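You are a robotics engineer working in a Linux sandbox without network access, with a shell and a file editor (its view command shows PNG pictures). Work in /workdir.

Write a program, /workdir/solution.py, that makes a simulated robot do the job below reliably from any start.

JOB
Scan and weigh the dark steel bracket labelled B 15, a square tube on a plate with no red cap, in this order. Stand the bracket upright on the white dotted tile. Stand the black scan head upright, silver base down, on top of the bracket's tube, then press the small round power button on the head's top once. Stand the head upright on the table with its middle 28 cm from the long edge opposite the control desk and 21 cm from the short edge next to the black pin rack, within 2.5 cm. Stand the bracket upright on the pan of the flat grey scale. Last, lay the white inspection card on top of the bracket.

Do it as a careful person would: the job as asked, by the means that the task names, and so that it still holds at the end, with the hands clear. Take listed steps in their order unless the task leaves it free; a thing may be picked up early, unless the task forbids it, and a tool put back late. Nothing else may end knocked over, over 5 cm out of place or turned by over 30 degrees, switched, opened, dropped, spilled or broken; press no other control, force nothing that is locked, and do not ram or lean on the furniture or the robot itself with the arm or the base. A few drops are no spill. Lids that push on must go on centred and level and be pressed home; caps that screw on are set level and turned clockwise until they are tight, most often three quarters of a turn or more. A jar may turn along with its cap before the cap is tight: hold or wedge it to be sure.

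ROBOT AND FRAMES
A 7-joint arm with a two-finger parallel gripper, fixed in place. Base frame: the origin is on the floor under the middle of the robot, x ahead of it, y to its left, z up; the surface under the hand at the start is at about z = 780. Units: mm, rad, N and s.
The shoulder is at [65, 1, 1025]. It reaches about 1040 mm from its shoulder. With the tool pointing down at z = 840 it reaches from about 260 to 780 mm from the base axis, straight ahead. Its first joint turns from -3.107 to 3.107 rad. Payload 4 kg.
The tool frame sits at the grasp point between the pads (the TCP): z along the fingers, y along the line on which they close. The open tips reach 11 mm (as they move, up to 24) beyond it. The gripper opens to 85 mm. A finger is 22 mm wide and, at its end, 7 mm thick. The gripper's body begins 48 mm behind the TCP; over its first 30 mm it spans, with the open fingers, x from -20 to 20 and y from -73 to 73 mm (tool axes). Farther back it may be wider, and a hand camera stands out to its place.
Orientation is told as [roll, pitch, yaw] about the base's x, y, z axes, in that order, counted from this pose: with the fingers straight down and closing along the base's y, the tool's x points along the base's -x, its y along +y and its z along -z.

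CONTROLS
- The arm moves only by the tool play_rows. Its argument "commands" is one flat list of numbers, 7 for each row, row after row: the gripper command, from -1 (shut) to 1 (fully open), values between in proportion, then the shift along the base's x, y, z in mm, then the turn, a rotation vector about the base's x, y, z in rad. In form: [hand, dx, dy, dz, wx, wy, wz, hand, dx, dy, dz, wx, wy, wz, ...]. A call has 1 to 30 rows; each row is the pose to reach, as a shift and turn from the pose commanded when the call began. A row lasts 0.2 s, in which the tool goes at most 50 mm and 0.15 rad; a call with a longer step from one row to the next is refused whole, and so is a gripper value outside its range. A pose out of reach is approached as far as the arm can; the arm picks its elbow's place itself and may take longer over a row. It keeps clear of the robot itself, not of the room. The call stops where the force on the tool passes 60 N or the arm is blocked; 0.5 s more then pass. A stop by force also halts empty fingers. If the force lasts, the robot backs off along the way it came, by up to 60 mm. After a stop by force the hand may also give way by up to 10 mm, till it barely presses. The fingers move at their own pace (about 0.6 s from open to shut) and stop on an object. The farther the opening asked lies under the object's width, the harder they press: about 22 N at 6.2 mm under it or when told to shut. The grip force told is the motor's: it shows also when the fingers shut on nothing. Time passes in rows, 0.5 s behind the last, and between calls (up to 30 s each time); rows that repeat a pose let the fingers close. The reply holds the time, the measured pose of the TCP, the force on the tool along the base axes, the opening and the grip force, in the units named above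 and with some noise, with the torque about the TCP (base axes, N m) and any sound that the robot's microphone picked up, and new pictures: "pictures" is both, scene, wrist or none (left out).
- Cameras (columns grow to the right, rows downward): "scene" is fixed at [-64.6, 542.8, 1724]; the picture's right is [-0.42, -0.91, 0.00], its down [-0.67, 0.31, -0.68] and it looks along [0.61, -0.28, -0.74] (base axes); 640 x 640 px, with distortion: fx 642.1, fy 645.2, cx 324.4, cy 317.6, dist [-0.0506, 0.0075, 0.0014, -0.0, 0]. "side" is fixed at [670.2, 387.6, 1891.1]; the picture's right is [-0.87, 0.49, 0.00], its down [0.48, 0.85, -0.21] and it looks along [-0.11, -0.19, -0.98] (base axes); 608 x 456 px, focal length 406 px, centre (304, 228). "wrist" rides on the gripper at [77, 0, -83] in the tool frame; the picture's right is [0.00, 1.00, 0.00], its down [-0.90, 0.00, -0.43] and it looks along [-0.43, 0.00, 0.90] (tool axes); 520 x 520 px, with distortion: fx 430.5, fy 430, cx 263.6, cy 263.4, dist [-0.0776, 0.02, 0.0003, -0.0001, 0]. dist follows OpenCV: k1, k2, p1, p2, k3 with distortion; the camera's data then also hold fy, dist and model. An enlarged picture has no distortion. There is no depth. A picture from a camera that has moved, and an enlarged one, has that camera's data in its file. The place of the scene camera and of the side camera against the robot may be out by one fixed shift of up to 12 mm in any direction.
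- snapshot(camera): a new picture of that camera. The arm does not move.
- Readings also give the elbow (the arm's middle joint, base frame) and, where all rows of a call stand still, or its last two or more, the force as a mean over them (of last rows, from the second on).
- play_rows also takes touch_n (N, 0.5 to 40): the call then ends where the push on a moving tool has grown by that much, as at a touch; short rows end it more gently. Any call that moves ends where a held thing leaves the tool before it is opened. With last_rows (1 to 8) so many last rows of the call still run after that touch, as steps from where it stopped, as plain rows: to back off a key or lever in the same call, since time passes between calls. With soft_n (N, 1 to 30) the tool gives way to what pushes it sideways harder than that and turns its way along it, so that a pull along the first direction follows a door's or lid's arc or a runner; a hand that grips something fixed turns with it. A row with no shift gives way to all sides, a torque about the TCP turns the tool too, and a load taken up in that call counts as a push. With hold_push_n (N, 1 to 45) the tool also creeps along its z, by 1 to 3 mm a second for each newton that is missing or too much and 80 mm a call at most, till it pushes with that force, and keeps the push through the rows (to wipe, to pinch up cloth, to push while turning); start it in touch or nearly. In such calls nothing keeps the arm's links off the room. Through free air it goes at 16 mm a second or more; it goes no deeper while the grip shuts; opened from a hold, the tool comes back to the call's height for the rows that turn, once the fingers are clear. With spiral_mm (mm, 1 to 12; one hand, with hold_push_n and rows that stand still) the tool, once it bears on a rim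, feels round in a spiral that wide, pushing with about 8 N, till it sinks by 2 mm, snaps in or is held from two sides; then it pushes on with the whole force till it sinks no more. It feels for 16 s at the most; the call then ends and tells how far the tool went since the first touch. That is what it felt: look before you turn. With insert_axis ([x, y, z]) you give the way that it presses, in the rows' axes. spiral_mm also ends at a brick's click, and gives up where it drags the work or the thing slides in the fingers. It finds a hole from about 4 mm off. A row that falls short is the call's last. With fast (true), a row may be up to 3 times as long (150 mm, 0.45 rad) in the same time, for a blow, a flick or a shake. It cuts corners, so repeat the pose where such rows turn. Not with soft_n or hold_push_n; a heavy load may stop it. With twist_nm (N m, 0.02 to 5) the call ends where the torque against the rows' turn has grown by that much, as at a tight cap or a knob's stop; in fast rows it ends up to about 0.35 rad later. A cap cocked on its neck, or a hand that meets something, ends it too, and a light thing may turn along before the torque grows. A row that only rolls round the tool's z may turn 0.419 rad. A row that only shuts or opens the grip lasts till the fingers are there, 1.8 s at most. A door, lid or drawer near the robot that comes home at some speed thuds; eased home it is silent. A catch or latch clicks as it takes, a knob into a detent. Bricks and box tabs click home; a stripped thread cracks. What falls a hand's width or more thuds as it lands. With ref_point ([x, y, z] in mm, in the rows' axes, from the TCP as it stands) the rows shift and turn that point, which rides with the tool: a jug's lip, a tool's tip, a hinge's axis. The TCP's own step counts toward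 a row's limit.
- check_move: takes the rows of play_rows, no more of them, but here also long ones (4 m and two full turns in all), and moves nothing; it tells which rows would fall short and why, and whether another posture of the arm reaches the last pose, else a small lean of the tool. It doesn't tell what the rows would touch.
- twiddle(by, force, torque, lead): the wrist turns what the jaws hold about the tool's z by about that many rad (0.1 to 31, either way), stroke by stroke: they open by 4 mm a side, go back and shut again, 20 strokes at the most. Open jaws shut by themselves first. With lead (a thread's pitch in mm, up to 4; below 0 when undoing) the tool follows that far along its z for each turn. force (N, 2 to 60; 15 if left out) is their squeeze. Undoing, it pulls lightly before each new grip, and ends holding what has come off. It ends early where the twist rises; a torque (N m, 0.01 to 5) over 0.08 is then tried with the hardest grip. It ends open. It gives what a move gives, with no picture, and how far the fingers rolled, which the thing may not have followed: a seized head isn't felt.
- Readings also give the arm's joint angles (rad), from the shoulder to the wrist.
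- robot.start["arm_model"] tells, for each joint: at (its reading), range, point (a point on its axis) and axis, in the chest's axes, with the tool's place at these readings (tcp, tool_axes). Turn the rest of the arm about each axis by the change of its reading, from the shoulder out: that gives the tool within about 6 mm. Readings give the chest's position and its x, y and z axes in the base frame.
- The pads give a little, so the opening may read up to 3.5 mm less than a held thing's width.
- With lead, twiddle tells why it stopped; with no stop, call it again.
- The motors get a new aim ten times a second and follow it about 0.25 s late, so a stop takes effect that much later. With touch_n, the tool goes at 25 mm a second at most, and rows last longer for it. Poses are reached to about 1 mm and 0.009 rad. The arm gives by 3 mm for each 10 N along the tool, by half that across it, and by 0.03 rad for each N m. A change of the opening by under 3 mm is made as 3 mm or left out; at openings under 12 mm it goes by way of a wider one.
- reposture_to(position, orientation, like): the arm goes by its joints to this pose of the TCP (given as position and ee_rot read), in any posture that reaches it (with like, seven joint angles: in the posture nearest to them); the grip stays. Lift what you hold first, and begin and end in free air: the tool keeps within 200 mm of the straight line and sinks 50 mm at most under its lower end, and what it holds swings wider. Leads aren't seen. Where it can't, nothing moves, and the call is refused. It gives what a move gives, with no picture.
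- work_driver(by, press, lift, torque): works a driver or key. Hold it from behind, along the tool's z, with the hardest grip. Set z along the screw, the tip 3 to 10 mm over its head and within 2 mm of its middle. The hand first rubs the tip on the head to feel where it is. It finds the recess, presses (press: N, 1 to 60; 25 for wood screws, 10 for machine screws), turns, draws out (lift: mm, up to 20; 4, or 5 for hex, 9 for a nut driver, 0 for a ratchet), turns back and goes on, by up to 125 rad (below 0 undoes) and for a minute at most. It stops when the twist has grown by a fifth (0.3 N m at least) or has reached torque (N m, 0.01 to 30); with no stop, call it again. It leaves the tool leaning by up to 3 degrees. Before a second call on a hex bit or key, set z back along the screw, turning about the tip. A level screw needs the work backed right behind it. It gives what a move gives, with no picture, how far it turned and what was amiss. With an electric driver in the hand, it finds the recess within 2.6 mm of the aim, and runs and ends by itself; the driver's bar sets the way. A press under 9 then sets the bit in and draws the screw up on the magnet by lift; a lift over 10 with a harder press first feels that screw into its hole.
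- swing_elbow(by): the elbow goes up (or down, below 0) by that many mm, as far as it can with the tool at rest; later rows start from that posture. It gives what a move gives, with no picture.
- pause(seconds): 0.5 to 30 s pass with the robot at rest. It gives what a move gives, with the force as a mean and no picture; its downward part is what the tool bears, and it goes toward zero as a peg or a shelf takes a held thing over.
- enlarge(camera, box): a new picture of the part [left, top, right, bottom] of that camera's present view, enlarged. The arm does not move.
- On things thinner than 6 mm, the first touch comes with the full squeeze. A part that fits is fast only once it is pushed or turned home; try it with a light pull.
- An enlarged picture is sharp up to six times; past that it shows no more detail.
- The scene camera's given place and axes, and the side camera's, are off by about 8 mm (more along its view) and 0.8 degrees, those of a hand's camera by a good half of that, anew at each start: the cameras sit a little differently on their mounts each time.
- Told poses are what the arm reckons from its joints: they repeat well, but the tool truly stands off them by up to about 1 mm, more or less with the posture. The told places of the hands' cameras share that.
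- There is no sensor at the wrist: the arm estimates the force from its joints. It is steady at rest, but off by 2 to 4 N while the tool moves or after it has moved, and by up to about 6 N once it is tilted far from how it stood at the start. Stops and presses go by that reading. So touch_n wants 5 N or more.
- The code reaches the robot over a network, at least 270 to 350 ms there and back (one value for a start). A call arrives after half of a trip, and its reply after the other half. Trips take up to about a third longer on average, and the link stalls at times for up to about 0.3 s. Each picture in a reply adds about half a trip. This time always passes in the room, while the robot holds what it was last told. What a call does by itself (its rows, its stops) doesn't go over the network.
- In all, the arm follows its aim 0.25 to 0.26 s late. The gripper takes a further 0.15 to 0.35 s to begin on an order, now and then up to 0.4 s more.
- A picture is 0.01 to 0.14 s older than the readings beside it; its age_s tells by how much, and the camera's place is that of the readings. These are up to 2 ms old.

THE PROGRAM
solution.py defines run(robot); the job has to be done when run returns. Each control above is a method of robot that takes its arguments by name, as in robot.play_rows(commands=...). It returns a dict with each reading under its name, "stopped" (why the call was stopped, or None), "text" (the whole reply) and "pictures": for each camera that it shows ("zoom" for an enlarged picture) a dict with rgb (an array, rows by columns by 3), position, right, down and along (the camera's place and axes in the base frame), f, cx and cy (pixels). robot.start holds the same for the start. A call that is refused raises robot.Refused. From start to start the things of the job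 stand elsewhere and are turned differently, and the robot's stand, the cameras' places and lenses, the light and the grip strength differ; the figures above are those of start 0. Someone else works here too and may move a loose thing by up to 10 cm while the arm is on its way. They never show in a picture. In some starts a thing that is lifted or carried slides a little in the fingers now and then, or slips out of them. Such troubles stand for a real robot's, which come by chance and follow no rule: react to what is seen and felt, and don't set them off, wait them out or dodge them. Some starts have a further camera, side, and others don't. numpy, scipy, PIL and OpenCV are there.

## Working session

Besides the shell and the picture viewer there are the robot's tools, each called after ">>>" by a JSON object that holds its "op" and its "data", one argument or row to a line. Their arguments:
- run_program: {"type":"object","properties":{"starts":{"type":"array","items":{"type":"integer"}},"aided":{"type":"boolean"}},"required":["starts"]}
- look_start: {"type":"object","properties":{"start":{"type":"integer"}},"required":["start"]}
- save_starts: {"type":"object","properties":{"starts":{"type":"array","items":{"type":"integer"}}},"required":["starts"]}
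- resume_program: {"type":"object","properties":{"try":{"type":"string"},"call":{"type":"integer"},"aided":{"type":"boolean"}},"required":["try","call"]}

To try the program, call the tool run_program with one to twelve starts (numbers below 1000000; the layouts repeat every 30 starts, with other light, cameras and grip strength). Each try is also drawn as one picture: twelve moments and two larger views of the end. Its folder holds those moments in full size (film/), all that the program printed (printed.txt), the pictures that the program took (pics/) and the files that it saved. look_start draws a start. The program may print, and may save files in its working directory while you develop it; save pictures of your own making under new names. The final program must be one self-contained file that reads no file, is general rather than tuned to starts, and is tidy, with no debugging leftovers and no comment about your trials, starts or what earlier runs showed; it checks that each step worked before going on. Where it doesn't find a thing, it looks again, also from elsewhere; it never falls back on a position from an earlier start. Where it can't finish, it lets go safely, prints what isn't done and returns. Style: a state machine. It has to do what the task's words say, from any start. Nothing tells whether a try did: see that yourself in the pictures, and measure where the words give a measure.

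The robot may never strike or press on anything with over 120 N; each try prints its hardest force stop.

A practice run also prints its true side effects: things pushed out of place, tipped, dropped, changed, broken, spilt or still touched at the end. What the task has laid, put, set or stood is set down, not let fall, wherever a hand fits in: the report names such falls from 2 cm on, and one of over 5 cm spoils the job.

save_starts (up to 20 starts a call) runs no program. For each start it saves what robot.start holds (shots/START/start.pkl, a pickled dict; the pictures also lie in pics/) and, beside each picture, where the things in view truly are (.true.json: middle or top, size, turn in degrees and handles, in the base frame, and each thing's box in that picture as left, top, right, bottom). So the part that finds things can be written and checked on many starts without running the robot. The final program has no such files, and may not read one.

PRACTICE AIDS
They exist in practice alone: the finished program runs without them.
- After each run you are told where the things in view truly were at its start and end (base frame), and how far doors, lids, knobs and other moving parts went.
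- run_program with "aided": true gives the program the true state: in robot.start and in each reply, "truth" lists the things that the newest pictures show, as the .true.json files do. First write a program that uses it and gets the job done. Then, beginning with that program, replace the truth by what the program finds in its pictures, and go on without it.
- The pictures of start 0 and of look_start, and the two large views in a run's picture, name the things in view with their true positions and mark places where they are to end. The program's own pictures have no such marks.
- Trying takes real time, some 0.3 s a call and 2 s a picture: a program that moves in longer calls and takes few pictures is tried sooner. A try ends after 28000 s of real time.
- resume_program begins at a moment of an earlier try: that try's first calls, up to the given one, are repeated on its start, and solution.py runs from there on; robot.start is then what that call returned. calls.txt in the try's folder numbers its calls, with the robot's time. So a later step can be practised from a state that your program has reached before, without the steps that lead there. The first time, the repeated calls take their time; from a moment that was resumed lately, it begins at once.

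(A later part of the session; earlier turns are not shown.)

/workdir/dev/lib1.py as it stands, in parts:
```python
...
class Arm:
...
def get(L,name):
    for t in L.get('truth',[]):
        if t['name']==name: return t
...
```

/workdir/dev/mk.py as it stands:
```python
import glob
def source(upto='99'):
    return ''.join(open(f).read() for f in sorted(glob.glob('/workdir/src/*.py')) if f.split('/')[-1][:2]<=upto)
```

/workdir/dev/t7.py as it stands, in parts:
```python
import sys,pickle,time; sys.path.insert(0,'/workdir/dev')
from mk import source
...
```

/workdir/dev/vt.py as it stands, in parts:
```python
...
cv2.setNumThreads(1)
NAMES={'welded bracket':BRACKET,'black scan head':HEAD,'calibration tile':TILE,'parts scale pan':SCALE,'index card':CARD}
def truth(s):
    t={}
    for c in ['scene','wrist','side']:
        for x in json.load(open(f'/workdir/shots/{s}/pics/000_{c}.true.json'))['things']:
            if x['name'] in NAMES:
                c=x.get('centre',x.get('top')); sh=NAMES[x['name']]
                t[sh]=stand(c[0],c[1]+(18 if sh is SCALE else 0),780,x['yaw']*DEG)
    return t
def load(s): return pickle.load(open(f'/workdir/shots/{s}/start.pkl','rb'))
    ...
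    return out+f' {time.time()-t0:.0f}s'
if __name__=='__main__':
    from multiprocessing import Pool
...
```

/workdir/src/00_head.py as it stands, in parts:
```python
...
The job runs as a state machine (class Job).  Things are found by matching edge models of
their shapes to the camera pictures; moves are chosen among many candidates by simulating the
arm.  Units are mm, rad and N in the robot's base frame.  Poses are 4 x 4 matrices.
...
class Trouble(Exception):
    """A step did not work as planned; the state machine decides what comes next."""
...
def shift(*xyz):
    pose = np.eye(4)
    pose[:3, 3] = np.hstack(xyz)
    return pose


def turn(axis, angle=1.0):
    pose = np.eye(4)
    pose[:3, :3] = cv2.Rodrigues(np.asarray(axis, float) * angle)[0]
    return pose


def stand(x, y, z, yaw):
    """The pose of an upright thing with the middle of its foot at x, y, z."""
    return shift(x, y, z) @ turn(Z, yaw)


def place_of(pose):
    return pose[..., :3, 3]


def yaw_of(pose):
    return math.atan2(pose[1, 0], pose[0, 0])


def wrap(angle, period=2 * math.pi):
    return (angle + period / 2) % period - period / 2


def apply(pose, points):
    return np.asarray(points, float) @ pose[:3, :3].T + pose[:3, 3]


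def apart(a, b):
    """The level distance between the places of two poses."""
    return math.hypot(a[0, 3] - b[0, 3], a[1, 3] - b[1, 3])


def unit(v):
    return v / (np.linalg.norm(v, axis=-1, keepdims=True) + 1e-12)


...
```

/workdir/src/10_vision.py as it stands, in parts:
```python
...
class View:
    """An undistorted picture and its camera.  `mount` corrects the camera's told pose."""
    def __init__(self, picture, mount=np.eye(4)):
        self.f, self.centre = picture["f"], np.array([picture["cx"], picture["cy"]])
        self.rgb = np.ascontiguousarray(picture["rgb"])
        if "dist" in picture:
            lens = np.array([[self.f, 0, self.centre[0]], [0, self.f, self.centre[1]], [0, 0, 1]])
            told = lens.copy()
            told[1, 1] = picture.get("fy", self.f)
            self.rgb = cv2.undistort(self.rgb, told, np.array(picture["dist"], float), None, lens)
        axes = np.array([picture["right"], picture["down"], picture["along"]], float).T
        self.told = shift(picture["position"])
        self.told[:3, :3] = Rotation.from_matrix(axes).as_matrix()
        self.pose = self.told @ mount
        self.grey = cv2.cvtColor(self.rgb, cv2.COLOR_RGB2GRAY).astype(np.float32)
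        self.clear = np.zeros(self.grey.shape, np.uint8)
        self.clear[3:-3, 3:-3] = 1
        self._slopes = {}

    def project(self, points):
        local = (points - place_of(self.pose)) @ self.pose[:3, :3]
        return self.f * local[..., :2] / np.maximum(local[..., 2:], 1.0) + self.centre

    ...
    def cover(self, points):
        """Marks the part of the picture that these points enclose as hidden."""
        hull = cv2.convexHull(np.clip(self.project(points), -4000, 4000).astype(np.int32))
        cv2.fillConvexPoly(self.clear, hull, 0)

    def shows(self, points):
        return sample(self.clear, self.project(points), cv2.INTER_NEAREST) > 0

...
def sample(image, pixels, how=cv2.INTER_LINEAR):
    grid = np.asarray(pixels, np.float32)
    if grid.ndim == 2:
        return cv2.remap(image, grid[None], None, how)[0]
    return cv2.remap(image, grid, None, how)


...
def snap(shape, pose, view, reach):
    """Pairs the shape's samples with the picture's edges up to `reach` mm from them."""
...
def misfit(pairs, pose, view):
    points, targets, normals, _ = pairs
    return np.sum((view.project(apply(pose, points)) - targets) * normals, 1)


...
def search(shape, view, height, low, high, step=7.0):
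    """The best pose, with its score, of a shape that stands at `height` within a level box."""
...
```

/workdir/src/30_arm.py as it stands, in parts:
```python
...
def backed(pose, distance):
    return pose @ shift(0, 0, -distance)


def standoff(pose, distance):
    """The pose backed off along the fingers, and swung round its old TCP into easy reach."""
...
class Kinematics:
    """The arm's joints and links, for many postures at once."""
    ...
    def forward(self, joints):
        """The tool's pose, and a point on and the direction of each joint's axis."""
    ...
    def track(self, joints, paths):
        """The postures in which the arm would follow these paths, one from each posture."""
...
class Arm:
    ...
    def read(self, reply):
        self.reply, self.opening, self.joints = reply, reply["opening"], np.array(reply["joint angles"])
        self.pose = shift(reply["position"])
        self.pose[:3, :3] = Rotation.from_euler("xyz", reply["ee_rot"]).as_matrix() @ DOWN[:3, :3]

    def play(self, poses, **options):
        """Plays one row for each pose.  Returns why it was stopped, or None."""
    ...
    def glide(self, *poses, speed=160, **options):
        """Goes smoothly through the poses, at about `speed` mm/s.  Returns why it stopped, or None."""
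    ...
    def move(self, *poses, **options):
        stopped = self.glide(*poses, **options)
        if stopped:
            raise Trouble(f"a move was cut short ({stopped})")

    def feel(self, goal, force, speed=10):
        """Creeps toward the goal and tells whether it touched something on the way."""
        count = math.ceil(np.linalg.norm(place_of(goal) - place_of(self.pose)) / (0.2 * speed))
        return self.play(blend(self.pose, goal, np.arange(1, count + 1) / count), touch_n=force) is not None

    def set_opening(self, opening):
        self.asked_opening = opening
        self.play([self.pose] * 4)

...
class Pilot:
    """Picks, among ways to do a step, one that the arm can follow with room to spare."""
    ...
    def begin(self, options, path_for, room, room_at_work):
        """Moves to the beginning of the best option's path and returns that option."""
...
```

```bash
cd /workdir; cat > src/40_work.py <<'E'


# --------------------------------------------------------------------------- the workplace

TABLE_LEVEL = 780.0                     # roughly; it is measured before anything is touched
# The table, the control desk, the pin rack and the welding jig, from the table's corner.
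FURNITURE = [((0, 0, -150), (890, 1360, 0)), ((645, 490, 0), (890, 1075, 150)),
             ((565, 45, 0), (605, 310, 70)), ((770, -300, 0), (1100, 490, 400))]


def pointing(yaw, lean):
    """The tool pointing down, with its camera toward `yaw` and leaning over to that side."""
    return turn(Z, yaw) @ turn(Y, lean) @ turn(Z, math.pi) @ DOWN


def bearing(pose):
    """The direction of a pose's place as seen from the shoulder."""
    return math.atan2(pose[1, 3] - SHOULDER[1], pose[0, 3] - SHOULDER[0])


def footprint(shape):
    parts = np.meshgrid(np.linspace(-0.5, 0.5, 7), np.linspace(-0.5, 0.5, 5), 0)
    return np.stack(parts, -1).reshape(-1, 3) * shape.size


def curve(start, goal, spin, bow):
    """Level poses from start to the goal's place, bowed to the side and turning by `spin`."""
    parts = np.linspace(0, 1, 22)
    way = (place_of(goal) - place_of(start)) * [1, 1, 0]
    turned = np.clip(1.4 * parts - 0.25, 0, 1) * spin
    return np.array([shift(part * way + bow * math.sin(math.pi * part) * np.cross(Z, unit(way)))
                     @ start @ turn(Z, angle) for part, angle in zip(parts, turned)])


class Workplace:
    """Where the table and the things are, as last seen."""

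    def __init__(self):
        self.level, self.table, self.where = TABLE_LEVEL, None, {}

    def box(self, shape):
        return Box(self.where[shape], shape.size * [-0.5, -0.5, 0], shape.size * [0.5, 0.5, 1])

    def obstacles(self, *without):
        things = [self.box(shape) for shape in self.where if shape not in without]
        if self.table is not None:
            return things + [Box(self.table, low, high) for low, high in FURNITURE]
        unknown = (BRACKET if HEAD in self.where else HEAD).size[2]
        return things + [Box(shift(0, 0, self.level), (150, -800, -150), (1200, 1200, unknown))]

    def gaps(self, shape, poses, box):
        """How far the shape's footprint is from the box, at each of the poses."""
        corners = footprint(shape) @ np.swapaxes(poses[:, :3, :3], 1, 2) + place_of(poses)[:, None]
        return box.gap(corners, axes=2).min(1)

    def carry_route(self, shape, start, goal, spin, bow):
        """Poses for a carried thing, just clear of whatever lies under it."""
        poses = curve(start, goal, spin, bow)
        floor = np.full(len(poses), self.level)
        for box in self.obstacles(shape):
            gaps = self.gaps(shape, poses, box)
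            near = gaps < 20
            if box.top > start[2, 3] + 25:
                near &= (gaps < gaps[0] - 1) | (gaps == 0) & (np.arange(len(poses)) > 1)
            floor = np.where(near, np.maximum(floor, box.top), floor)
        poses[:, 2, 3] = np.max([floor, np.r_[floor[1:], goal[2, 3]], np.r_[start[2, 3], floor[:-1]]], 0) + 18
        return poses


class Eyes:
    """Finds things with the hand's camera, taking hints from the scene camera."""

    FAR, NEAR = 260, 120                # how far from a thing the fingers are for a look at it

    def __init__(self, arm, pilot, workplace):
        self.arm, self.pilot, self.workplace = arm, pilot, workplace
        self.mount = np.eye(4)

    def picture(self, camera):
        return self.arm.robot.snapshot(camera=camera)["pictures"][camera]

    def wrist_view(self):
        view = View(self.picture("wrist"), self.mount)
        half = self.arm.opening / 2
        for side in (-1, 1):
            finger = [(x, side * y, z) for x in (-14, 14)
                      for y, z in ((half - 3, 24), (half + 11, 24), (half - 12, -45), (75, -45))]
            view.cover(apply(self.arm.pose, finger))
        return view

    def look_at(self, pose, distance=FAR, side=0.0, aside=(0, 0), insist=0.3):
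        """Points the camera at a place, from about `side` rad off the far side of it."""
        def path_for(yaw):
            return [standoff(shift(place_of(pose)) @ pointing(yaw, 0.15) @ shift(*aside, 0), distance)]

        options = [(insist * abs(off), bearing(pose) + side + off) for off in np.linspace(-2.8, 2.8, 15)]
        room = self.workplace.obstacles()
        self.pilot.begin(options, path_for, room, room)

    def sight(self, shape, guess):
        """Looks for a thing near the guess, from where the hand is.  Tells whether it is there."""
        middle = place_of(guess)[:2]
        pose, merit = search(shape, self.wrist_view(), guess[2, 3], middle - 130, middle + 130)
        if merit < shape.least:
            return False
        if shape is CARD and abs(wrap(yaw_of(pose) - yaw_of(guess))) > math.pi / 2:
            pose = pose @ turn(Z, math.pi)
        self.workplace.where[shape] = pose
        return True

    def guesses(self, shape):
        """Places to look for a thing: where it was, where the scene camera sees it, everywhere."""
        level = self.workplace.level
        if shape in self.workplace.where:
            yield self.workplace.where[shape], 0.0
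            yield self.workplace.where[shape], 1.5
        for side in (0.0, -1.5):
            pose, _ = search(shape, View(self.picture("scene")), level, (180, -500), (950, 850), step=9)
            if pose is not None:
                yield pose, side
        for y, x in itertools.product((250, 500, 750, 0, -250), (330, 560, 760)):
            yield shift(x, y, level), 0.0

    def find(self, shape):
        for guess, side in self.guesses(shape):
            with contextlib.suppress(Trouble):
                self.look_at(guess @ shift(0, 0, shape.size[2] / 2), side=side)
                if self.sight(shape, guess):
                    return
        raise Trouble(f"the {shape.name} is nowhere to be seen")

    def calibrate(self):
        """Finds how the hand's camera sits, and the table's level, from four views of the tile."""
        tile, views = self.workplace.where[TILE], []
        for side, distance, aside in ((0.0, 230, (-25, 70)), (-1.7, 130, (0, -35)),
                                      (0.0, 130, (-25, -30)), (1.7, 170, (10, 45))):
            self.look_at(tile @ shift(0, 0, TILE.size[2]), distance, side, aside, insist=1.5)
            view = self.wrist_view()
            pose, merit = search(TILE, view, tile[2, 3], place_of(tile)[:2] - 40, place_of(tile)[:2] + 40)
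            if merit < TILE.least:
                raise Trouble("the tile is out of sight")
            views.append((view, snap(TILE, pose, view, 2.0)))

        def unpack(values):
            return shift(values[:3]) @ turn(values[3:6]), shift(values[6:9]) @ tile @ turn(Z, values[9])

        def errors(values):
            mount, pose = unpack(values)
            for view, _ in views:
                view.pose = view.told @ mount
            return np.hstack([misfit(pairs, pose, view) for view, pairs in views]
                             + [values[:3] / 5, values[3:6] / 0.01])

        values = np.zeros(10)
        for _ in range(2):
            values = least_squares(errors, values, loss="soft_l1", f_scale=0.5, x_scale="jac").x
            left = np.median(np.abs(errors(values)))
            views = [(view, snap(TILE, unpack(values)[1], view, 1.5)) for view, _ in views]
        if left > 0.7 or np.linalg.norm(values[:3]) > 16:
            raise Trouble("the views of the tile don't agree")
        self.mount, self.workplace.where[TILE] = unpack(values)
        self.workplace.level = self.workplace.where[TILE][2, 3]
        for pose in self.workplace.where.values():
            pose[2, 3] = self.workplace.level

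    def find_edge(self, middle, outward):
        """The point, straight `outward` of `middle` or inward of it, where the table top ends."""
        self.look_at(shift(middle - 40 * outward), 330, side=wrap(math.atan2(-outward[1], -outward[0])
                                                                  - bearing(shift(middle))))
        view, across = self.wrist_view(), np.arange(-190.0, 190)
        best, found = 0.3, None
        for slant in np.linspace(-0.06, 0.06, 13):
            along = np.linspace(-130, 130, 66)[:, None] * (np.cross(Z, outward) + slant * outward)
            points = middle + across[:, None, None] * outward + along
            light, shown = np.log(sample(view.grey, view.project(points)) + 15), view.shows(points)
            shown = shown[:-4] & shown[4:]
            drop = np.sum(np.clip(light[:-4] - light[4:], -1, 1) * shown, 1) / np.maximum(shown.sum(1), 40)
            if drop.max() > best:
                best, found = drop.max(), middle + (across[drop.argmax()] + 2) * outward
        if found is None:
            raise Trouble("the table's edge is out of sight")
        return found

    def measure_table(self):
        level = self.workplace.level
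        left = self.find_edge(np.array([220, 550, level]), -X)
        right = self.find_edge(np.array([220, -100, level]), -X)
        end = self.find_edge(np.array([right[0] + 220, -370, level]), -Y)
        along = unit(left - right)
        self.workplace.table = stand(*(right + along * ((end - right) @ along)), math.atan2(-along[0], along[1]))
E
cat > src/50_job.py <<'E'


# --------------------------------------------------------------------------------- the job

TIP = 23.0                              # from the TCP to the fingertips, when nearly shut
SPINS = np.radians(np.arange(-150, 151, 30))
BOWS = (0, -70, 70, -150, 150, -250, 250)
CARD_INSET = 16.0                       # the card's middle stays this far within the table's edge


def differs(a, b):
    return apart(a, b) > 10 or abs(wrap(yaw_of(a) - yaw_of(b))) > 6 * DEG


def raised(pose, height):
    return shift(0, 0, height) @ pose


def fingertips(yaw, lean):
    """The tool with the lowest edge of its fingertips at the origin."""
    return pointing(yaw, lean) @ shift(-11 * np.sign(lean), 0, -TIP)


def bracket_grips():
    """(cost, tool pose in the bracket's frame, width between the fingers)"""
    return [(abs(lean) / 40, shift(TUBE - 22 * Z) @ pointing(quarter * math.pi / 2, lean * DEG),
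             59.5 if quarter % 2 else 55.0) for quarter in range(4) for lean in (0, -15, 15, -30, 30, -42, 42)]


def head_grips(skews=(0,)):
    """The head is taken over its middle from the button's end, which keeps clear of its lever."""
    return [(abs(lean - 35) / 20 + abs(skew) / 3,
             shift(0, 0, 134 if skew else 122) @ pointing(0, lean * DEG) @ turn(X, skew * DEG), 74.0)
            for lean in (35, 45) for skew in skews]


class State(enum.Enum):
    SURVEY = "find the things"
    CALIBRATE = "calibrate the hand's camera"
    MEASURE_TABLE = "measure the table's edges"
    BRACKET_TO_TILE = "stand the bracket on the tile"
    HEAD_TO_BRACKET = "stand the scan head on the bracket"
    PRESS_BUTTON = "press the power button"
    HEAD_TO_TABLE = "stand the scan head on its spot on the table"
    BRACKET_TO_SCALE = "stand the bracket on the scale"
    CARD_TO_EDGE = "slide the card over the table's edge"
    CARD_TO_BRACKET = "lay the card on the bracket"
    FINAL_CHECK = "check the result"
    DONE = "done"


class Job:
    """The state machine.  Each state's method does its step, checks it and names the next state."""

    TRIES = 6

    def __init__(self, robot):
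        self.arm, self.workplace = Arm(robot), Workplace()
        self.pilot = Pilot(self.arm, Kinematics(robot.start))
        self.eyes = Eyes(self.arm, self.pilot, self.workplace)
        self.where = self.workplace.where

    def run(self, state=State.SURVEY):
        visits = collections.Counter()
        while state is not State.DONE:
            visits[state] += 1
            if visits[state] > self.TRIES:
                steps = list(State)[list(State).index(state):-2]
                print("Not done:", "; ".join(step.value for step in steps))
                return
            try:
                state = getattr(self, state.name.lower())()
            except (Trouble, self.arm.robot.Refused) as trouble:
                print(f"Could not {state.value}: {trouble}.")
                self.back_off()
        print("The job is done.")

    # States

    def survey(self):
        for shape in (HEAD, BRACKET, SCALE, CARD, TILE):
            if shape not in self.where:
                self.eyes.find(shape)
        return State.CALIBRATE

    def calibrate(self):
        self.eyes.calibrate()
        return State.MEASURE_TABLE

    def measure_table(self):
        self.eyes.measure_table()
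        return State.BRACKET_TO_TILE

    def bracket_to_tile(self):
        self.eyes.find(TILE)
        self.transfer(BRACKET, bracket_grips(), apply(self.where[TILE], TILE.size[2] * Z))
        return State.HEAD_TO_BRACKET

    def head_to_bracket(self):
        self.transfer(HEAD, head_grips(), apply(self.where[BRACKET], TUBE))
        return State.PRESS_BUTTON

    def press_button(self):
        def path_for(option):
            press = self.where[HEAD] @ shift(BUTTON) @ fingertips(*option)
            return [standoff(press, Eyes.FAR - 40), standoff(press, Eyes.NEAR), raised(press, 10), press]

        options = [(abs(yaw) / 60, (yaw * DEG, 15 * DEG)) for yaw in (0, -25, 25, 50)]
        option = self.approach(HEAD, lambda: options, path_for)
        self.arm.set_opening(SHUT)
        far, near, ready, press = path_for(option)
        self.arm.move(ready, speed=80)
        touched = self.arm.feel(raised(press, -8), 9, speed=4)
        print("press", touched, place_of(self.arm.pose) - place_of(press))
        self.arm.move(ready, near, speed=80)
        self.arm.set_opening(OPEN)
        self.arm.move(far)
        self.eyes.sight(HEAD, self.where[HEAD])
        return State.HEAD_TO_TABLE

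    def head_to_table(self):
        self.transfer(HEAD, head_grips(), apply(self.workplace.table, [*HEAD_SPOT, 0]))
        return State.BRACKET_TO_SCALE

    def bracket_to_scale(self):
        self.eyes.find(SCALE)
        self.transfer(BRACKET, bracket_grips(), apply(self.where[SCALE], PAN))
        return State.CARD_TO_EDGE

    def card_to_edge(self):
        self.eyes.find(CARD)
        goal = self.card_goal()
        for _ in range(9):
            offset = np.linalg.inv(self.workplace.table) @ self.where[CARD]
            if (abs(offset[0, 3] - CARD_INSET) < 4 and apart(self.where[CARD], goal) < 40
                    and abs(wrap(yaw_of(self.where[CARD]) - yaw_of(goal), math.pi)) < 12 * DEG):
                return State.CARD_TO_BRACKET
            self.slide_card(goal)
        raise Trouble("the card does not follow the fingers")

    def card_to_bracket(self):
        def path_for(option):
            return self.card_path(self.where[CARD], *option)

        option = self.approach(CARD, lambda: self.card_options(self.where[CARD]), path_for)
        self.arm.set_opening(30)
        _, _, ready, pinch, *route, lay, clear, away = path_for(option)
        self.arm.move(ready, speed=80)
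        if self.arm.feel(pinch, 8, speed=20):
            raise Trouble("the fingers met something")
        self.arm.set_opening(SHUT)
        print("pinch", self.arm.opening)
        self.arm.move(route[0], speed=50)
        self.arm.move(*route[1:], speed=110)
        self.arm.move(lay, speed=30)
        self.arm.set_opening(22)
        self.arm.move(clear, speed=50)
        self.arm.move(away)
        self.arm.set_opening(OPEN)
        self.where[CARD] = shift(apply(self.where[BRACKET], TUBE))
        self.eyes.find(CARD)
        return State.FINAL_CHECK

    def final_check(self):
        return State.DONE

    # Moves that several states share

    def back_off(self):
        with contextlib.suppress(Trouble, self.arm.robot.Refused):
            self.arm.set_opening(OPEN)
            self.arm.move(backed(self.arm.pose, 60), standoff(self.arm.pose, 200), speed=80)

    def approach(self, shape, options, path_for):
        """Goes to the second pose of the best option's path, looking at the thing on the way."""
        for _ in range(4):
            expected = self.where[shape]
            option = self.pilot.begin(options(), path_for, self.workplace.obstacles(),
                                      self.workplace.obstacles(shape))
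            if not self.eyes.sight(shape, expected):
                self.eyes.find(shape)
            elif not differs(expected, self.where[shape]):
                far, near = path_for(option)[:2]
                self.arm.move(near)
                if self.eyes.sight(shape, expected) and not differs(expected, self.where[shape]):
                    return option
                self.arm.move(far)
        raise Trouble(f"the {shape.name} is not where it was seen")

    def transfer(self, shape, grips, spot):
        """Stands a thing with the middle of its foot on the spot."""
        def route_for(spin, bow):
            return self.workplace.carry_route(shape, self.where[shape], shift(spot), spin, bow)

        def options():
            routes = [(spin, bow, route_for(spin, bow)) for spin in SPINS for bow in BOWS]
            return [(cost + abs(spin) / 3 + abs(bow) / 200 + (route[:, 2, 3].mean() - spot[2] + 100) / 15,
                     (grip, width, spin, bow)) for cost, grip, width in grips for spin, bow, route in routes]

        def path_for(option):
            grip, _, spin, bow = option
            take, route = self.where[shape] @ grip, route_for(spin, bow)
            put = stand(*spot, yaw_of(route[-1])) @ grip
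            return [standoff(take, Eyes.FAR), standoff(take, Eyes.NEAR), backed(take, 50), take,
                    *route @ grip, put, backed(put, 55), standoff(put, Eyes.FAR - 40)]

        option = self.approach(shape, options, path_for)
        _, _, ready, take, *route, put, clear, away = path_for(option)
        self.arm.move(ready, speed=100)
        if self.arm.feel(take, 10, speed=20):
            raise Trouble("the fingers met something")
        self.arm.set_opening(SHUT)
        print("grip", self.arm.opening, option[1:])
        self.arm.move(route[0], speed=40)
        self.arm.move(*route[1:], speed=110)
        touched = self.arm.feel(raised(put, -10), 8)
        print("put", touched, place_of(self.arm.pose) - place_of(put), self.arm.opening)
        self.arm.set_opening(OPEN)
        self.arm.move(clear, speed=60)
        self.arm.move(away)
        self.where[shape] = put @ np.linalg.inv(option[0])
        if not self.eyes.sight(shape, self.where[shape]):
            self.eyes.find(shape)

    # The card

    def card_path(self, card, heading, side, spin, bow):
        """Pinches the card's overhang from `heading`, and lays it on the tube turned by `spin`."""
        start = stand(*place_of(card), yaw_of(self.workplace.table) + heading)
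        grip = shift(-44 - TIP, 0, 2) @ turn(Y, math.pi / 2) @ turn(Z, side * math.pi)
        goal = shift(apply(self.where[BRACKET], TUBE))
        route = self.workplace.carry_route(CARD, start @ shift(44, 0, 0), goal, spin, bow)
        route[:, 2, 3] = np.maximum(route[:, 2, 3], self.workplace.level + 105)
        dip = turn(Y, 5 * DEG)
        lay = stand(*place_of(goal) + 3 * Z, yaw_of(route[-1])) @ dip @ grip
        return [start @ turn(Y, 55 * DEG) @ backed(grip, 200), start @ turn(Y, 35 * DEG) @ backed(grip, 90),
                start @ backed(grip, 45), start @ grip, *route @ dip @ grip, lay,
                shift(-60 * route[-1][:3, 0]) @ lay, shift(-60 * route[-1][:3, 0] + 180 * Z) @ lay]

    def card_options(self, card, headings=range(-45, 46, 15)):
        axis = wrap(yaw_of(card) - yaw_of(self.workplace.table), math.pi)
        return [(abs(heading * DEG - axis) + abs(spin) / 4 + abs(bow) / 200, (heading * DEG, side, spin, bow))
                for heading in headings if abs(heading * DEG - axis) < 33 * DEG
                for side in (0, 1) for spin in SPINS[2:-2] for bow in BOWS[:5]]

    def slide_routes(self, goal):
        """(cost, bow, poses) for sliding the card to the goal, with its inner end toward +x."""
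        spin = wrap(yaw_of(goal) - yaw_of(self.where[CARD]), math.pi)
        start = stand(*place_of(self.where[CARD]), yaw_of(goal) - spin)
        routes = []
        for bow in BOWS[:5] if apart(start, goal) > 100 else [0]:
            poses = curve(start, goal, spin, bow)
            gaps = [self.workplace.gaps(CARD, poses, box) for box in self.workplace.obstacles(CARD)
                    if box.top > self.workplace.level + 5]
            crowding = np.maximum(1 - np.min(gaps, 0) / 25, 0)
            routes.append((abs(bow) / 150 + abs(spin) / 3 + np.sum(crowding ** 2), bow, poses))
        return sorted(routes, key=lambda route: route[0])

    def card_goal(self):
        """A pose at the table's edge that the card can be slid to, and taken from."""
        table = self.workplace.table
        along = apply(np.linalg.inv(table), place_of(self.where[CARD]))[1]
        options = []
        for aside, heading in itertools.product(range(-200, 351, 50), range(-45, 46, 15)):
            goal = table @ stand(CARD_INSET, along + aside, 0, 0.55 * heading * DEG)
            cost = abs(aside) / 200 + self.slide_routes(goal)[0][0]
            options += [(cost + more, (goal, *option)) for more, option in self.card_options(goal, [heading])]
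        room = self.workplace.obstacles(CARD)
        plans = self.pilot.rank(options, lambda option: self.card_path(*option), room, room)
        if not plans:
            raise Trouble("the arm can't take the card anywhere along the edge")
        return plans[0].option[0]

    def slide_card(self, goal):
        """One stroke of the fingertips, which slides the card toward the goal."""
        def path_for(option):
            poses = self.slide_routes(goal)[0][2]
            length = np.linalg.norm(np.diff(place_of(poses), axis=0), axis=1).sum()
            poses = poses[np.linspace(0, 21 if length < 190 else 21 * 140 / length, 8).astype(int)]
            stroke = poses @ shift(24, 0, CARD.size[2]) @ fingertips(*option)
            return [standoff(stroke[0], Eyes.FAR - 40), standoff(stroke[0], Eyes.NEAR), raised(stroke[0], 10),
                    *stroke, raised(stroke[-1], 20), standoff(stroke[-1], Eyes.FAR - 40)]

        options = [(abs(lean) / 15, (yaw * DEG, lean * DEG)) for yaw in range(0, 360, 30)
                   for lean in (0, -10, 10, -20, 20, -30, 30, -40, 40, -50)]
        option = self.approach(CARD, lambda: options, path_for)
        self.arm.set_opening(34)
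        _, _, ready, *stroke, _, away = path_for(option)
        self.arm.move(ready, speed=100)
        if not self.arm.feel(raised(stroke[0], -8), 6):
            raise Trouble("the fingers did not reach the card")
        sunk = self.arm.pose[2, 3] - stroke[0][2, 3]
        print("stroke", np.degrees(option), sunk)
        self.arm.play([self.arm.pose] * 3, hold_push_n=12)
        sunk = self.arm.pose[2, 3] - stroke[0][2, 3]
        self.arm.glide(*[raised(pose, sunk) for pose in stroke[1:]], speed=45, hold_push_n=12)
        self.arm.move(raised(self.arm.pose, 25), speed=50)
        self.arm.set_opening(OPEN)
        self.arm.move(away)
        self.where[CARD] = stroke[-1] @ np.linalg.inv(shift(24, 0, CARD.size[2]) @ fingertips(*option))
        if not self.eyes.sight(CARD, self.where[CARD]):
            self.eyes.find(CARD)


def run(robot):
    Job(robot).run()
E
cat > dev/mock.py <<'E'
"""Kinematic stand-in for the robot: checks the planner on all layouts."""
import sys,pickle,json,time; sys.path.insert(0,'/workdir/dev')
from mk import source
exec(source('59'))
np.set_printoptions(precision=1,suppress=True,linewidth=200)
NAMES={'welded bracket':BRACKET,'black scan head':HEAD,'calibration tile':TILE,'parts scale pan':SCALE,'index card':CARD}
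def truth(s):
    t={}
    for c in ['scene','wrist','side']:
        for x in json.load(open(f'/workdir/shots/{s}/pics/000_{c}.true.json'))['things']:
            if x['name'] in NAMES:
                c=x.get('centre',x.get('top')); sh=NAMES[x['name']]
                t[sh]=stand(c[0],c[1]+(18 if sh is SCALE else 0),780,x['yaw']*DEG)
            if x['name']=='welding table top': tab=shift(x['top'][0]-445,x['top'][1]-680,780)
    return t,tab
class Robot:
    class Refused(Exception): pass
    def __init__(s,n):
        s.start=pickle.load(open(f'/workdir/shots/{n}/start.pkl','rb')); s.k=Kinematics(s.start); s.q=np.array(s.start['joint angles']); s.op=85; s.n=0; s.jumps=0
    def reply(s,stopped=None):
        T=s.k.forward(s.q)[0]
        return {'position':place_of(T),'ee_rot':Rotation.from_matrix(T[:3,:3]@DOWN[:3,:3]).as_euler('xyz'),'opening':s.op,'joint angles':s.q,'stopped':stopped,'text':''}
    def play_rows(s,commands,**kw):
        rows=np.reshape(commands,(-1,7)); T=s.k.forward(s.q)[0]; s.n+=1
        d=np.diff(np.r_[np.zeros((1,7)),rows],axis=0)
        assert len(rows)<=30 and np.linalg.norm(d[:,1:4],axis=1).max()<=50 and np.linalg.norm(d[:,4:],axis=1).max()<=0.15
        P=np.array([shift(place_of(T)+r[1:4])@turn(r[4:])@shift(-place_of(T))@T for r in rows])
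        Q=s.k.track(s.q[None],P[None])[0]; s.q=Q[-1]
        m=np.minimum(Q-s.k.low,s.k.high-Q).min(0)
        if m.min()<0.05: s.log+=f' LIMIT{m.argmin()+1}({m.min():.2f})'
        s.op=(rows[-1,0]+1)*42.5
        return s.reply('touch' if kw.get('touch_n',99)<=9 and abs(rows[-1,3])>3*np.hypot(*rows[-1,1:3]) else None)
    def reposture_to(s,position,orientation,like):
        s.q=np.array(like); s.jumps+=1; s.log+=' J'; return s.reply()
def one(n):
    r=Robot(n); r.log=''; t,tab=truth(n); t0=time.time()
    job=Job(r); job.where.update(t); job.workplace.table=tab
    job.eyes.sight=lambda *a,**k: True
    rank=job.pilot.rank
    def ranked(o,*a):
        p=rank(o,*a); r.log+=f' {p[0].cost-min(c for c,_ in o):.1f}' if p else ' NONE'; return p
    job.pilot.rank=ranked
    global print
    print=lambda *a,**k: None
    for st in list(State)[3:-2]:
        r.log+=f' |{st.name[0]}{st.name.split("_")[-1][0]}'
        try: getattr(job,st.name.lower())()
        except Trouble as e:
            r.log+=' FAIL '+str(e)
            if st is State.HEAD_TO_BRACKET: job.where[HEAD]=shift(apply(job.where[BRACKET],TUBE))@turn(Z,bearing(job.where[BRACKET])+math.pi/2)
    return f'{n:2d} {time.time()-t0:3.0f}s {r.n}'+r.log
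if __name__=='__main__':
    from multiprocessing import Pool
    with Pool(2) as P:
        for o in P.imap(one,range(int(sys.argv[1]),int(sys.argv[2]))): sys.stdout.write(o+'\n'); sys.stdout.flush()
E
export OMP_NUM_THREADS=1 OPENBLAS_NUM_THREADS=1; time python3 dev/mock.py 0 6
```

```text
 0  25s 100 |BT 1.4 J 0.4 |HB 1.6 J |PB 0.5 |HT 0.2 |BS 0.0 0.4 |CE 0.0 3.7 1.3 0.7 0.7 |CB 3.1 J 0.0
 1  31s 100 |BT 0.2 0.3 |HB NONE FAIL the arm has no way to get there |PB 1.8 |HT 3.6 |BS 0.0 0.0 |CE 0.0 4.3 1.3 1.3 0.7 1.3 |CB 3.1 J 0.0
 2  30s 102 |BT 0.3 0.9 |HB 5.2 J |PB 1.8 |HT 2.2 |BS 0.0 0.0 |CE 0.0 4.8 0.0 0.7 1.3 |CB 3.4 J 0.0
 3  35s 66 |BT 1.0 1.0 J |HB NONE FAIL the arm has no way to get there |PB 2.3 J |HT NONE FAIL the arm has no way to get there |BS 0.0 NONE FAIL the arm has no way to get there |CE 0.0 5.1 0.0 0.7 1.3 |CB 3.6 J 0.6
 4  25s 91 |BT 0.5 0.7 |HB 5.3 J |PB 0.8 |HT 0.3 |BS 0.0 0.0 |CE 0.0 4.5 1.3 1.3 |CB 3.7 J 0.0
 5  25s 100 |BT 0.1 1.6 |HB 2.1 J |PB 1.9 |HT 2.1 |BS 0.2 0.5 |CE 0.5 6.2 0.0 0.0 0.0 |CB 4.6 J 0.0
real	1m31.896s
user	2m47.820s
sys	0m2.161s
```

```bash
cd /workdir; cat > dev/debug.py <<'E'


# ---- development logging (not part of the final program)
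import time as _time
np.set_printoptions(precision=1, suppress=True, linewidth=200)
_NAMES = {'welded bracket': BRACKET, 'black scan head': HEAD, 'calibration tile': TILE, 'parts scale pan': SCALE, 'index card': CARD}
_KNOWN = ('time_s', 'position', 'ee_rot', 'wrist_force', 'ft_torque', 'opening', 'finger_force', 'joint angles', 'elbow',
          'chest position', 'chest axes', "joints allow a turn about the tool's z of")


class _Logged:
    def __init__(self, robot):
        self.robot, self.start, self.Refused, self.n, self.truth, self.told = robot, robot.start, robot.Refused, 0, {}, {}

    def __getattr__(self, name):
        def call(**kw):
            try:
                r = getattr(self.robot, name)(**kw)
            except self.Refused as e:
                print('   . REFUSED', name, str(e)[:200])
                raise
            self.n += 1
            note = ''
            for t in r.get('truth', []):
                if t['name'] in _NAMES:
                    sh = _NAMES[t['name']]
                    c = t.get('centre', t.get('top'))
                    z = t['foot_top_z'][0] if 'foot_top_z' in t else 780
                    self.truth[sh] = stand(c[0], c[1] + (18 if sh is SCALE else 0), z, t['yaw'] * DEG)
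                    now = (*c, t['yaw'], t.get('tilt', 0))
                    if sh in self.told and np.abs(np.subtract(now, self.told[sh])).max() > 1.5:
                        note += f' [{sh.name} {now}]'
                    self.told[sh] = now
                elif t['name'] == 'welding table top':
                    self.corner = np.array(t['top']) - [445, 680, 0]
                elif t.get('now'):
                    note += f" [{t['name']} {t['now']}]"
            if name in ('snapshot', 'enlarge'):
                print(f'   . {self.n} {name} {kw}{note}')
                return r
            extra = [l[:150] for l in r['text'].split('\n') if l.split(':')[0] not in _KNOWN and not l.startswith('mean force')]
            opts = {k: v for k, v in kw.items() if k not in ('commands', 'position', 'orientation', 'like')}
            print(f"   . {self.n} {r['time_s']:.0f}s {name[:4]} {len(kw.get('commands', [])) // 7} {opts or ''} p{r['position']} F{r['wrist_force']} T{r['ft_torque']} op {r['opening']} {r['finger_force']}",
                  'q', ' '.join(f'{a:.1f}' for a in r['joint angles']), extra or '', note)
            return r
        return call


def _error(robot, shape, pose):
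    if shape not in robot.truth:
        return ''
    t = robot.truth[shape]
    d = place_of(pose) - place_of(t)
    return f"err {d} {wrap(yaw_of(pose) - yaw_of(t), math.pi if shape is CARD else 2 * math.pi) / DEG:.1f}"


_search, _run = search, run


def run(robot):
    global search
    robot = _Logged(robot)

    def search(shape, view, *a, **k):
        pose, merit = _search(shape, view, *a, **k)
        if pose is not None:
            print(f'  SEE {shape.name} {merit:.2f} {place_of(pose)} {yaw_of(pose) / DEG:.0f}', _error(robot, shape, pose))
        return pose, merit

    def wrap_state(name):
        method = getattr(Job, name)

        def logged(self):
            print(f'STATE {name} cpu {_time.process_time():.0f}')
            result = method(self)
            if name == 'calibrate':
                m = self.eyes.mount
                print('  MOUNT', m[:3, 3], Rotation.from_matrix(m[:3, :3]).as_rotvec() / DEG, 'level', self.workplace.level, _error(robot, TILE, self.where[TILE]))
                np.save('mount.npy', m)
            if name == 'measure_table':
                print('  TABLE', place_of(self.workplace.table), yaw_of(self.workplace.table) / DEG, getattr(robot, 'corner', ''))
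            return result
        setattr(Job, name, logged)

    for state in State:
        if hasattr(Job, state.name.lower()):
            wrap_state(state.name.lower())
    rank = Pilot.rank

    def ranked(self, options, *a):
        t0 = _time.process_time()
        plans = rank(self, options, *a)
        if plans:
            o = plans[0].option
            o = [np.round(x, 2).tolist() for x in (o if isinstance(o, tuple) else [o]) if np.size(x) < 5]
            print(f'  PLAN {plans[0].cost - min(c for c, _ in options):.1f} {o} {plans[0].posture} cpu {_time.process_time() - t0:.1f}')
        return plans
    Pilot.rank = ranked
    _run(robot)
E
cat > dev/build.sh <<'E'
#!/bin/sh
cd /workdir
if [ "$1" = final ]; then cat src/*.py > solution.py; else cat src/*.py dev/debug.py $1 > solution.py; fi
python3 -m py_compile solution.py && wc -l solution.py
E
chmod +x dev/build.sh; dev/build.sh
```

```text
1214 solution.py
```

>>> {"op": "run_program", "data": {
  "starts": [0],
  "aided": true
}}

```text
start 0: the program ran to its end; ended at 547 s after 198 calls; force stops 0; side effects: none; picture: runs/011_start0/film.png
truly, at the start (base frame, mm): welded bracket middle [359.0, 51.0, 815.0], turned -12.0 degrees; calibration tile middle [392.0, 429.0, 788.0], turned -178.0 degrees; black scan head middle [656.0, 34.0, 868.0], turned -90.0 degrees; scan head power button middle [675.0, -14.0, 923.0], slid to -0.0 (shut 0.0, open 2.0); welding table top top [665.0, 390.0, 780.0], turned 180.0 degrees; parts scale pan top [700.0, 356.0, 798.0], turned 180.0 degrees; index card middle [591.0, 601.0, 781.0], turned 147.0 degrees; pack catch lever middle [656.0, 45.0, 964.0], turned to 0.0 degrees (shut 0.0, open 90.0); battery pack middle [656.0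, 72.0, 939.0], turned -90.0 degrees
truly, at the end (base frame, mm): welded bracket middle [701.0, 356.0, 833.0], turned -13.0 degrees; calibration tile middle [392.0, 429.0, 788.0], turned -178.0 degrees; black scan head middle [504.0, -66.0, 868.0], turned -119.0 degrees; scan head power button middle [496.0, -118.0, 923.0], slid to -0.0 (shut 0.0, open 2.0); welding table top top [665.0, 390.0, 780.0], turned 180.0 degrees; parts scale pan top [700.0, 356.0, 798.0], turned 180.0 degrees; index card middle [260.0, 721.0, 781.0], turned -155.0 degrees; parts scale tare button middle [645.0, 460.0, 799.0], slid to -0.0 (shut 0.0, open 2.0); parts scale middle [700.0, 374.0, 789.0], turned 180.0 degrees
truly, parts that move: scan head power button slides from 0 (shut) to 2 (open) mm: -0 at the start, -0 to 1.5 on the way, -0 at the end; pack catch lever turns from 0 (shut) to 90 (open) degrees: 0 at the start, 0 to 0 on the way, 0 at the end; near clamp arm turns from 0 (shut) to 55 (open) degrees: -0.3 at the start, -0.3 to -0.3 on the way, -0.3 at the end; parts scale tare button slides from 0 (shut) to 2 (open) mm: -0 at the start, -0 to -0 on the way, -0 at the end; emergency stop button slides from 0 (shut) to 8 (open) mm: 0 at the start, 0 to 0 on the way, 0 at the end; reset button slides from 0 (shut) to 4 (open) mm: -0 at the start, -0 to -0 on the way, -0 at the end; hatch down button slides from 0 (shut) to 4 (open) mm: -0 at the start, -0 to -0 on the way, -0 at the end; far clamp lever turns from 0 (shut) to 90 (open) degrees: 0 at the start, 0 to 0 on the way, 0 at the end
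.8 -0.9 0.7 0.7 1.6 -0.3  
   . 181 snapshot {'camera': 'wrist'}
  SEE card 0.47 [664.6 394.4 868.6] -89 err [ 404.6 -326.6   88.6] 65.6
  PLAN 0.0 [2.01] None cpu 0.1
   . 182 510s play 20  p[612.7, 351.2, 1116.7] F[0.9, 1.0, 0.2] T[-0.17, -0.02, 0.18] op 85.3 0.1 q 0.4 0.8 -1.0 0.7 0.9 1.6 1.1  
   . 183 snapshot {'camera': 'wrist'}
  SEE card 0.33 [666.9 432.9 868.6] -180 err [ 406.9 -288.1   88.6] -24.6
   . 184 snapshot {'camera': 'scene'}
  SEE card 0.45 [376.4 428.1 780.6] 2 err [ 116.4 -292.9    0.6] -23.4
  PLAN 0.5 [2.53] None cpu 0.1
   . 185 516s play 14  p[344.4, 449.7, 1038.7] F[1.0, -0.2, -1.1] T[-0.08, 0.05, 0.03] op 85.3 0.1 q 0.6 0.8 -1.1 1.1 0.8 1.7 1.0  
   . 186 snapshot {'camera': 'wrist'}
  SEE card 0.48 [407.2 441.  780.6] -178 err [ 147.2 -280.     0.6] -23.0
   . 187 snapshot {'camera': 'scene'}
  SEE card 0.53 [ 655.6 -146.4  780.6] 83 err [ 395.6 -867.4    0.6] 58.0
  PLAN 0.4 [-0.54] None cpu 0.1
   . 188 524s play 26  p[584.1, -23.8, 1040.4] F[0.3, 1.5, -1.6] T[-0.26, -0.14, -0.05] op 85.3 0.1 q -0.4 0.6 -0.7 1.1 0.4 1.5 -0.1  
   . 189 526s play 9  p[650.9, -156.4, 1040.2] F[0.1, 0.0, -0.2] T[0.17, -0.26, 0.04] op 85.3 0.0 q -0.4 0.8 -0.5 0.7 0.3 1.7 -0.4   [near clamp arm -0.3]
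   . 190 snapshot {'camera': 'wrist'} [near clamp arm -0.3]
  SEE card 0.34 [737.2 -68.2 780.6] -90 err [ 477.2 -789.2    0.6] 65.4
  PLAN 0.0 [0.75] None cpu 0.1
   . 191 532s play 21  p[358.4, 276.6, 1038.6] F[0.6, -1.0, -1.9] T[0.28, -0.22, -0.07] op 85.3 0.1 q 0.2 0.5 -0.9 1.4 0.4 1.5 -0.4  
   . 192 snapshot {'camera': 'wrist'}
  SEE card 0.32 [260.  242.6 780.6] -90 err [  -0.  -478.4    0.6] 65.2
  PLAN 0.4 [-0.74] None cpu 0.1
   . 193 537s play 19  p[588.8, 224.2, 1038.3] F[-0.7, 0.4, 0.1] T[-0.1, -0.27, 0.06] op 85.3 0.2 q 0.1 0.8 -0.5 0.8 0.2 1.7 -1.3  
   . 194 snapshot {'camera': 'wrist'}
  SEE card 0.43 [652.3 331.4 780.6] -90 err [ 392.3 -389.6    0.6] 65.3
  PLAN 0.0 [0.34] None cpu 0.1
   . 195 542s play 16  p[705.5, 230.1, 1034.8] F[0.6, -0.5, -0.9] T[-0.06, -0.06, 0.2] op 85.3 0.0 q 0.1 0.9 -0.7 0.7 0.5 1.5 -0.2  
   . 196 snapshot {'camera': 'wrist'}
  SEE card 0.46 [746.2 327.6 780.6] -90 err [ 486.2 -393.4    0.6] 65.4
  PLAN 0.4 [-0.12] None cpu 0.1
   . 197 547s play 18  p[368.2, 495.1, 1038.8] F[1.5, -0.4, -0.1] T[0.25, 0.23, -0.13] op 85.3 0.1 q 0.7 0.8 -0.6 0.8 0.3 1.7 -1.3  
   . 198 snapshot {'camera': 'wrist'}
  SEE card 0.51 [401.4 440.  780.6] 2 err [ 141.4 -281.     0.6] -23.3
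STATE final_check cpu 91
The job is done.
```

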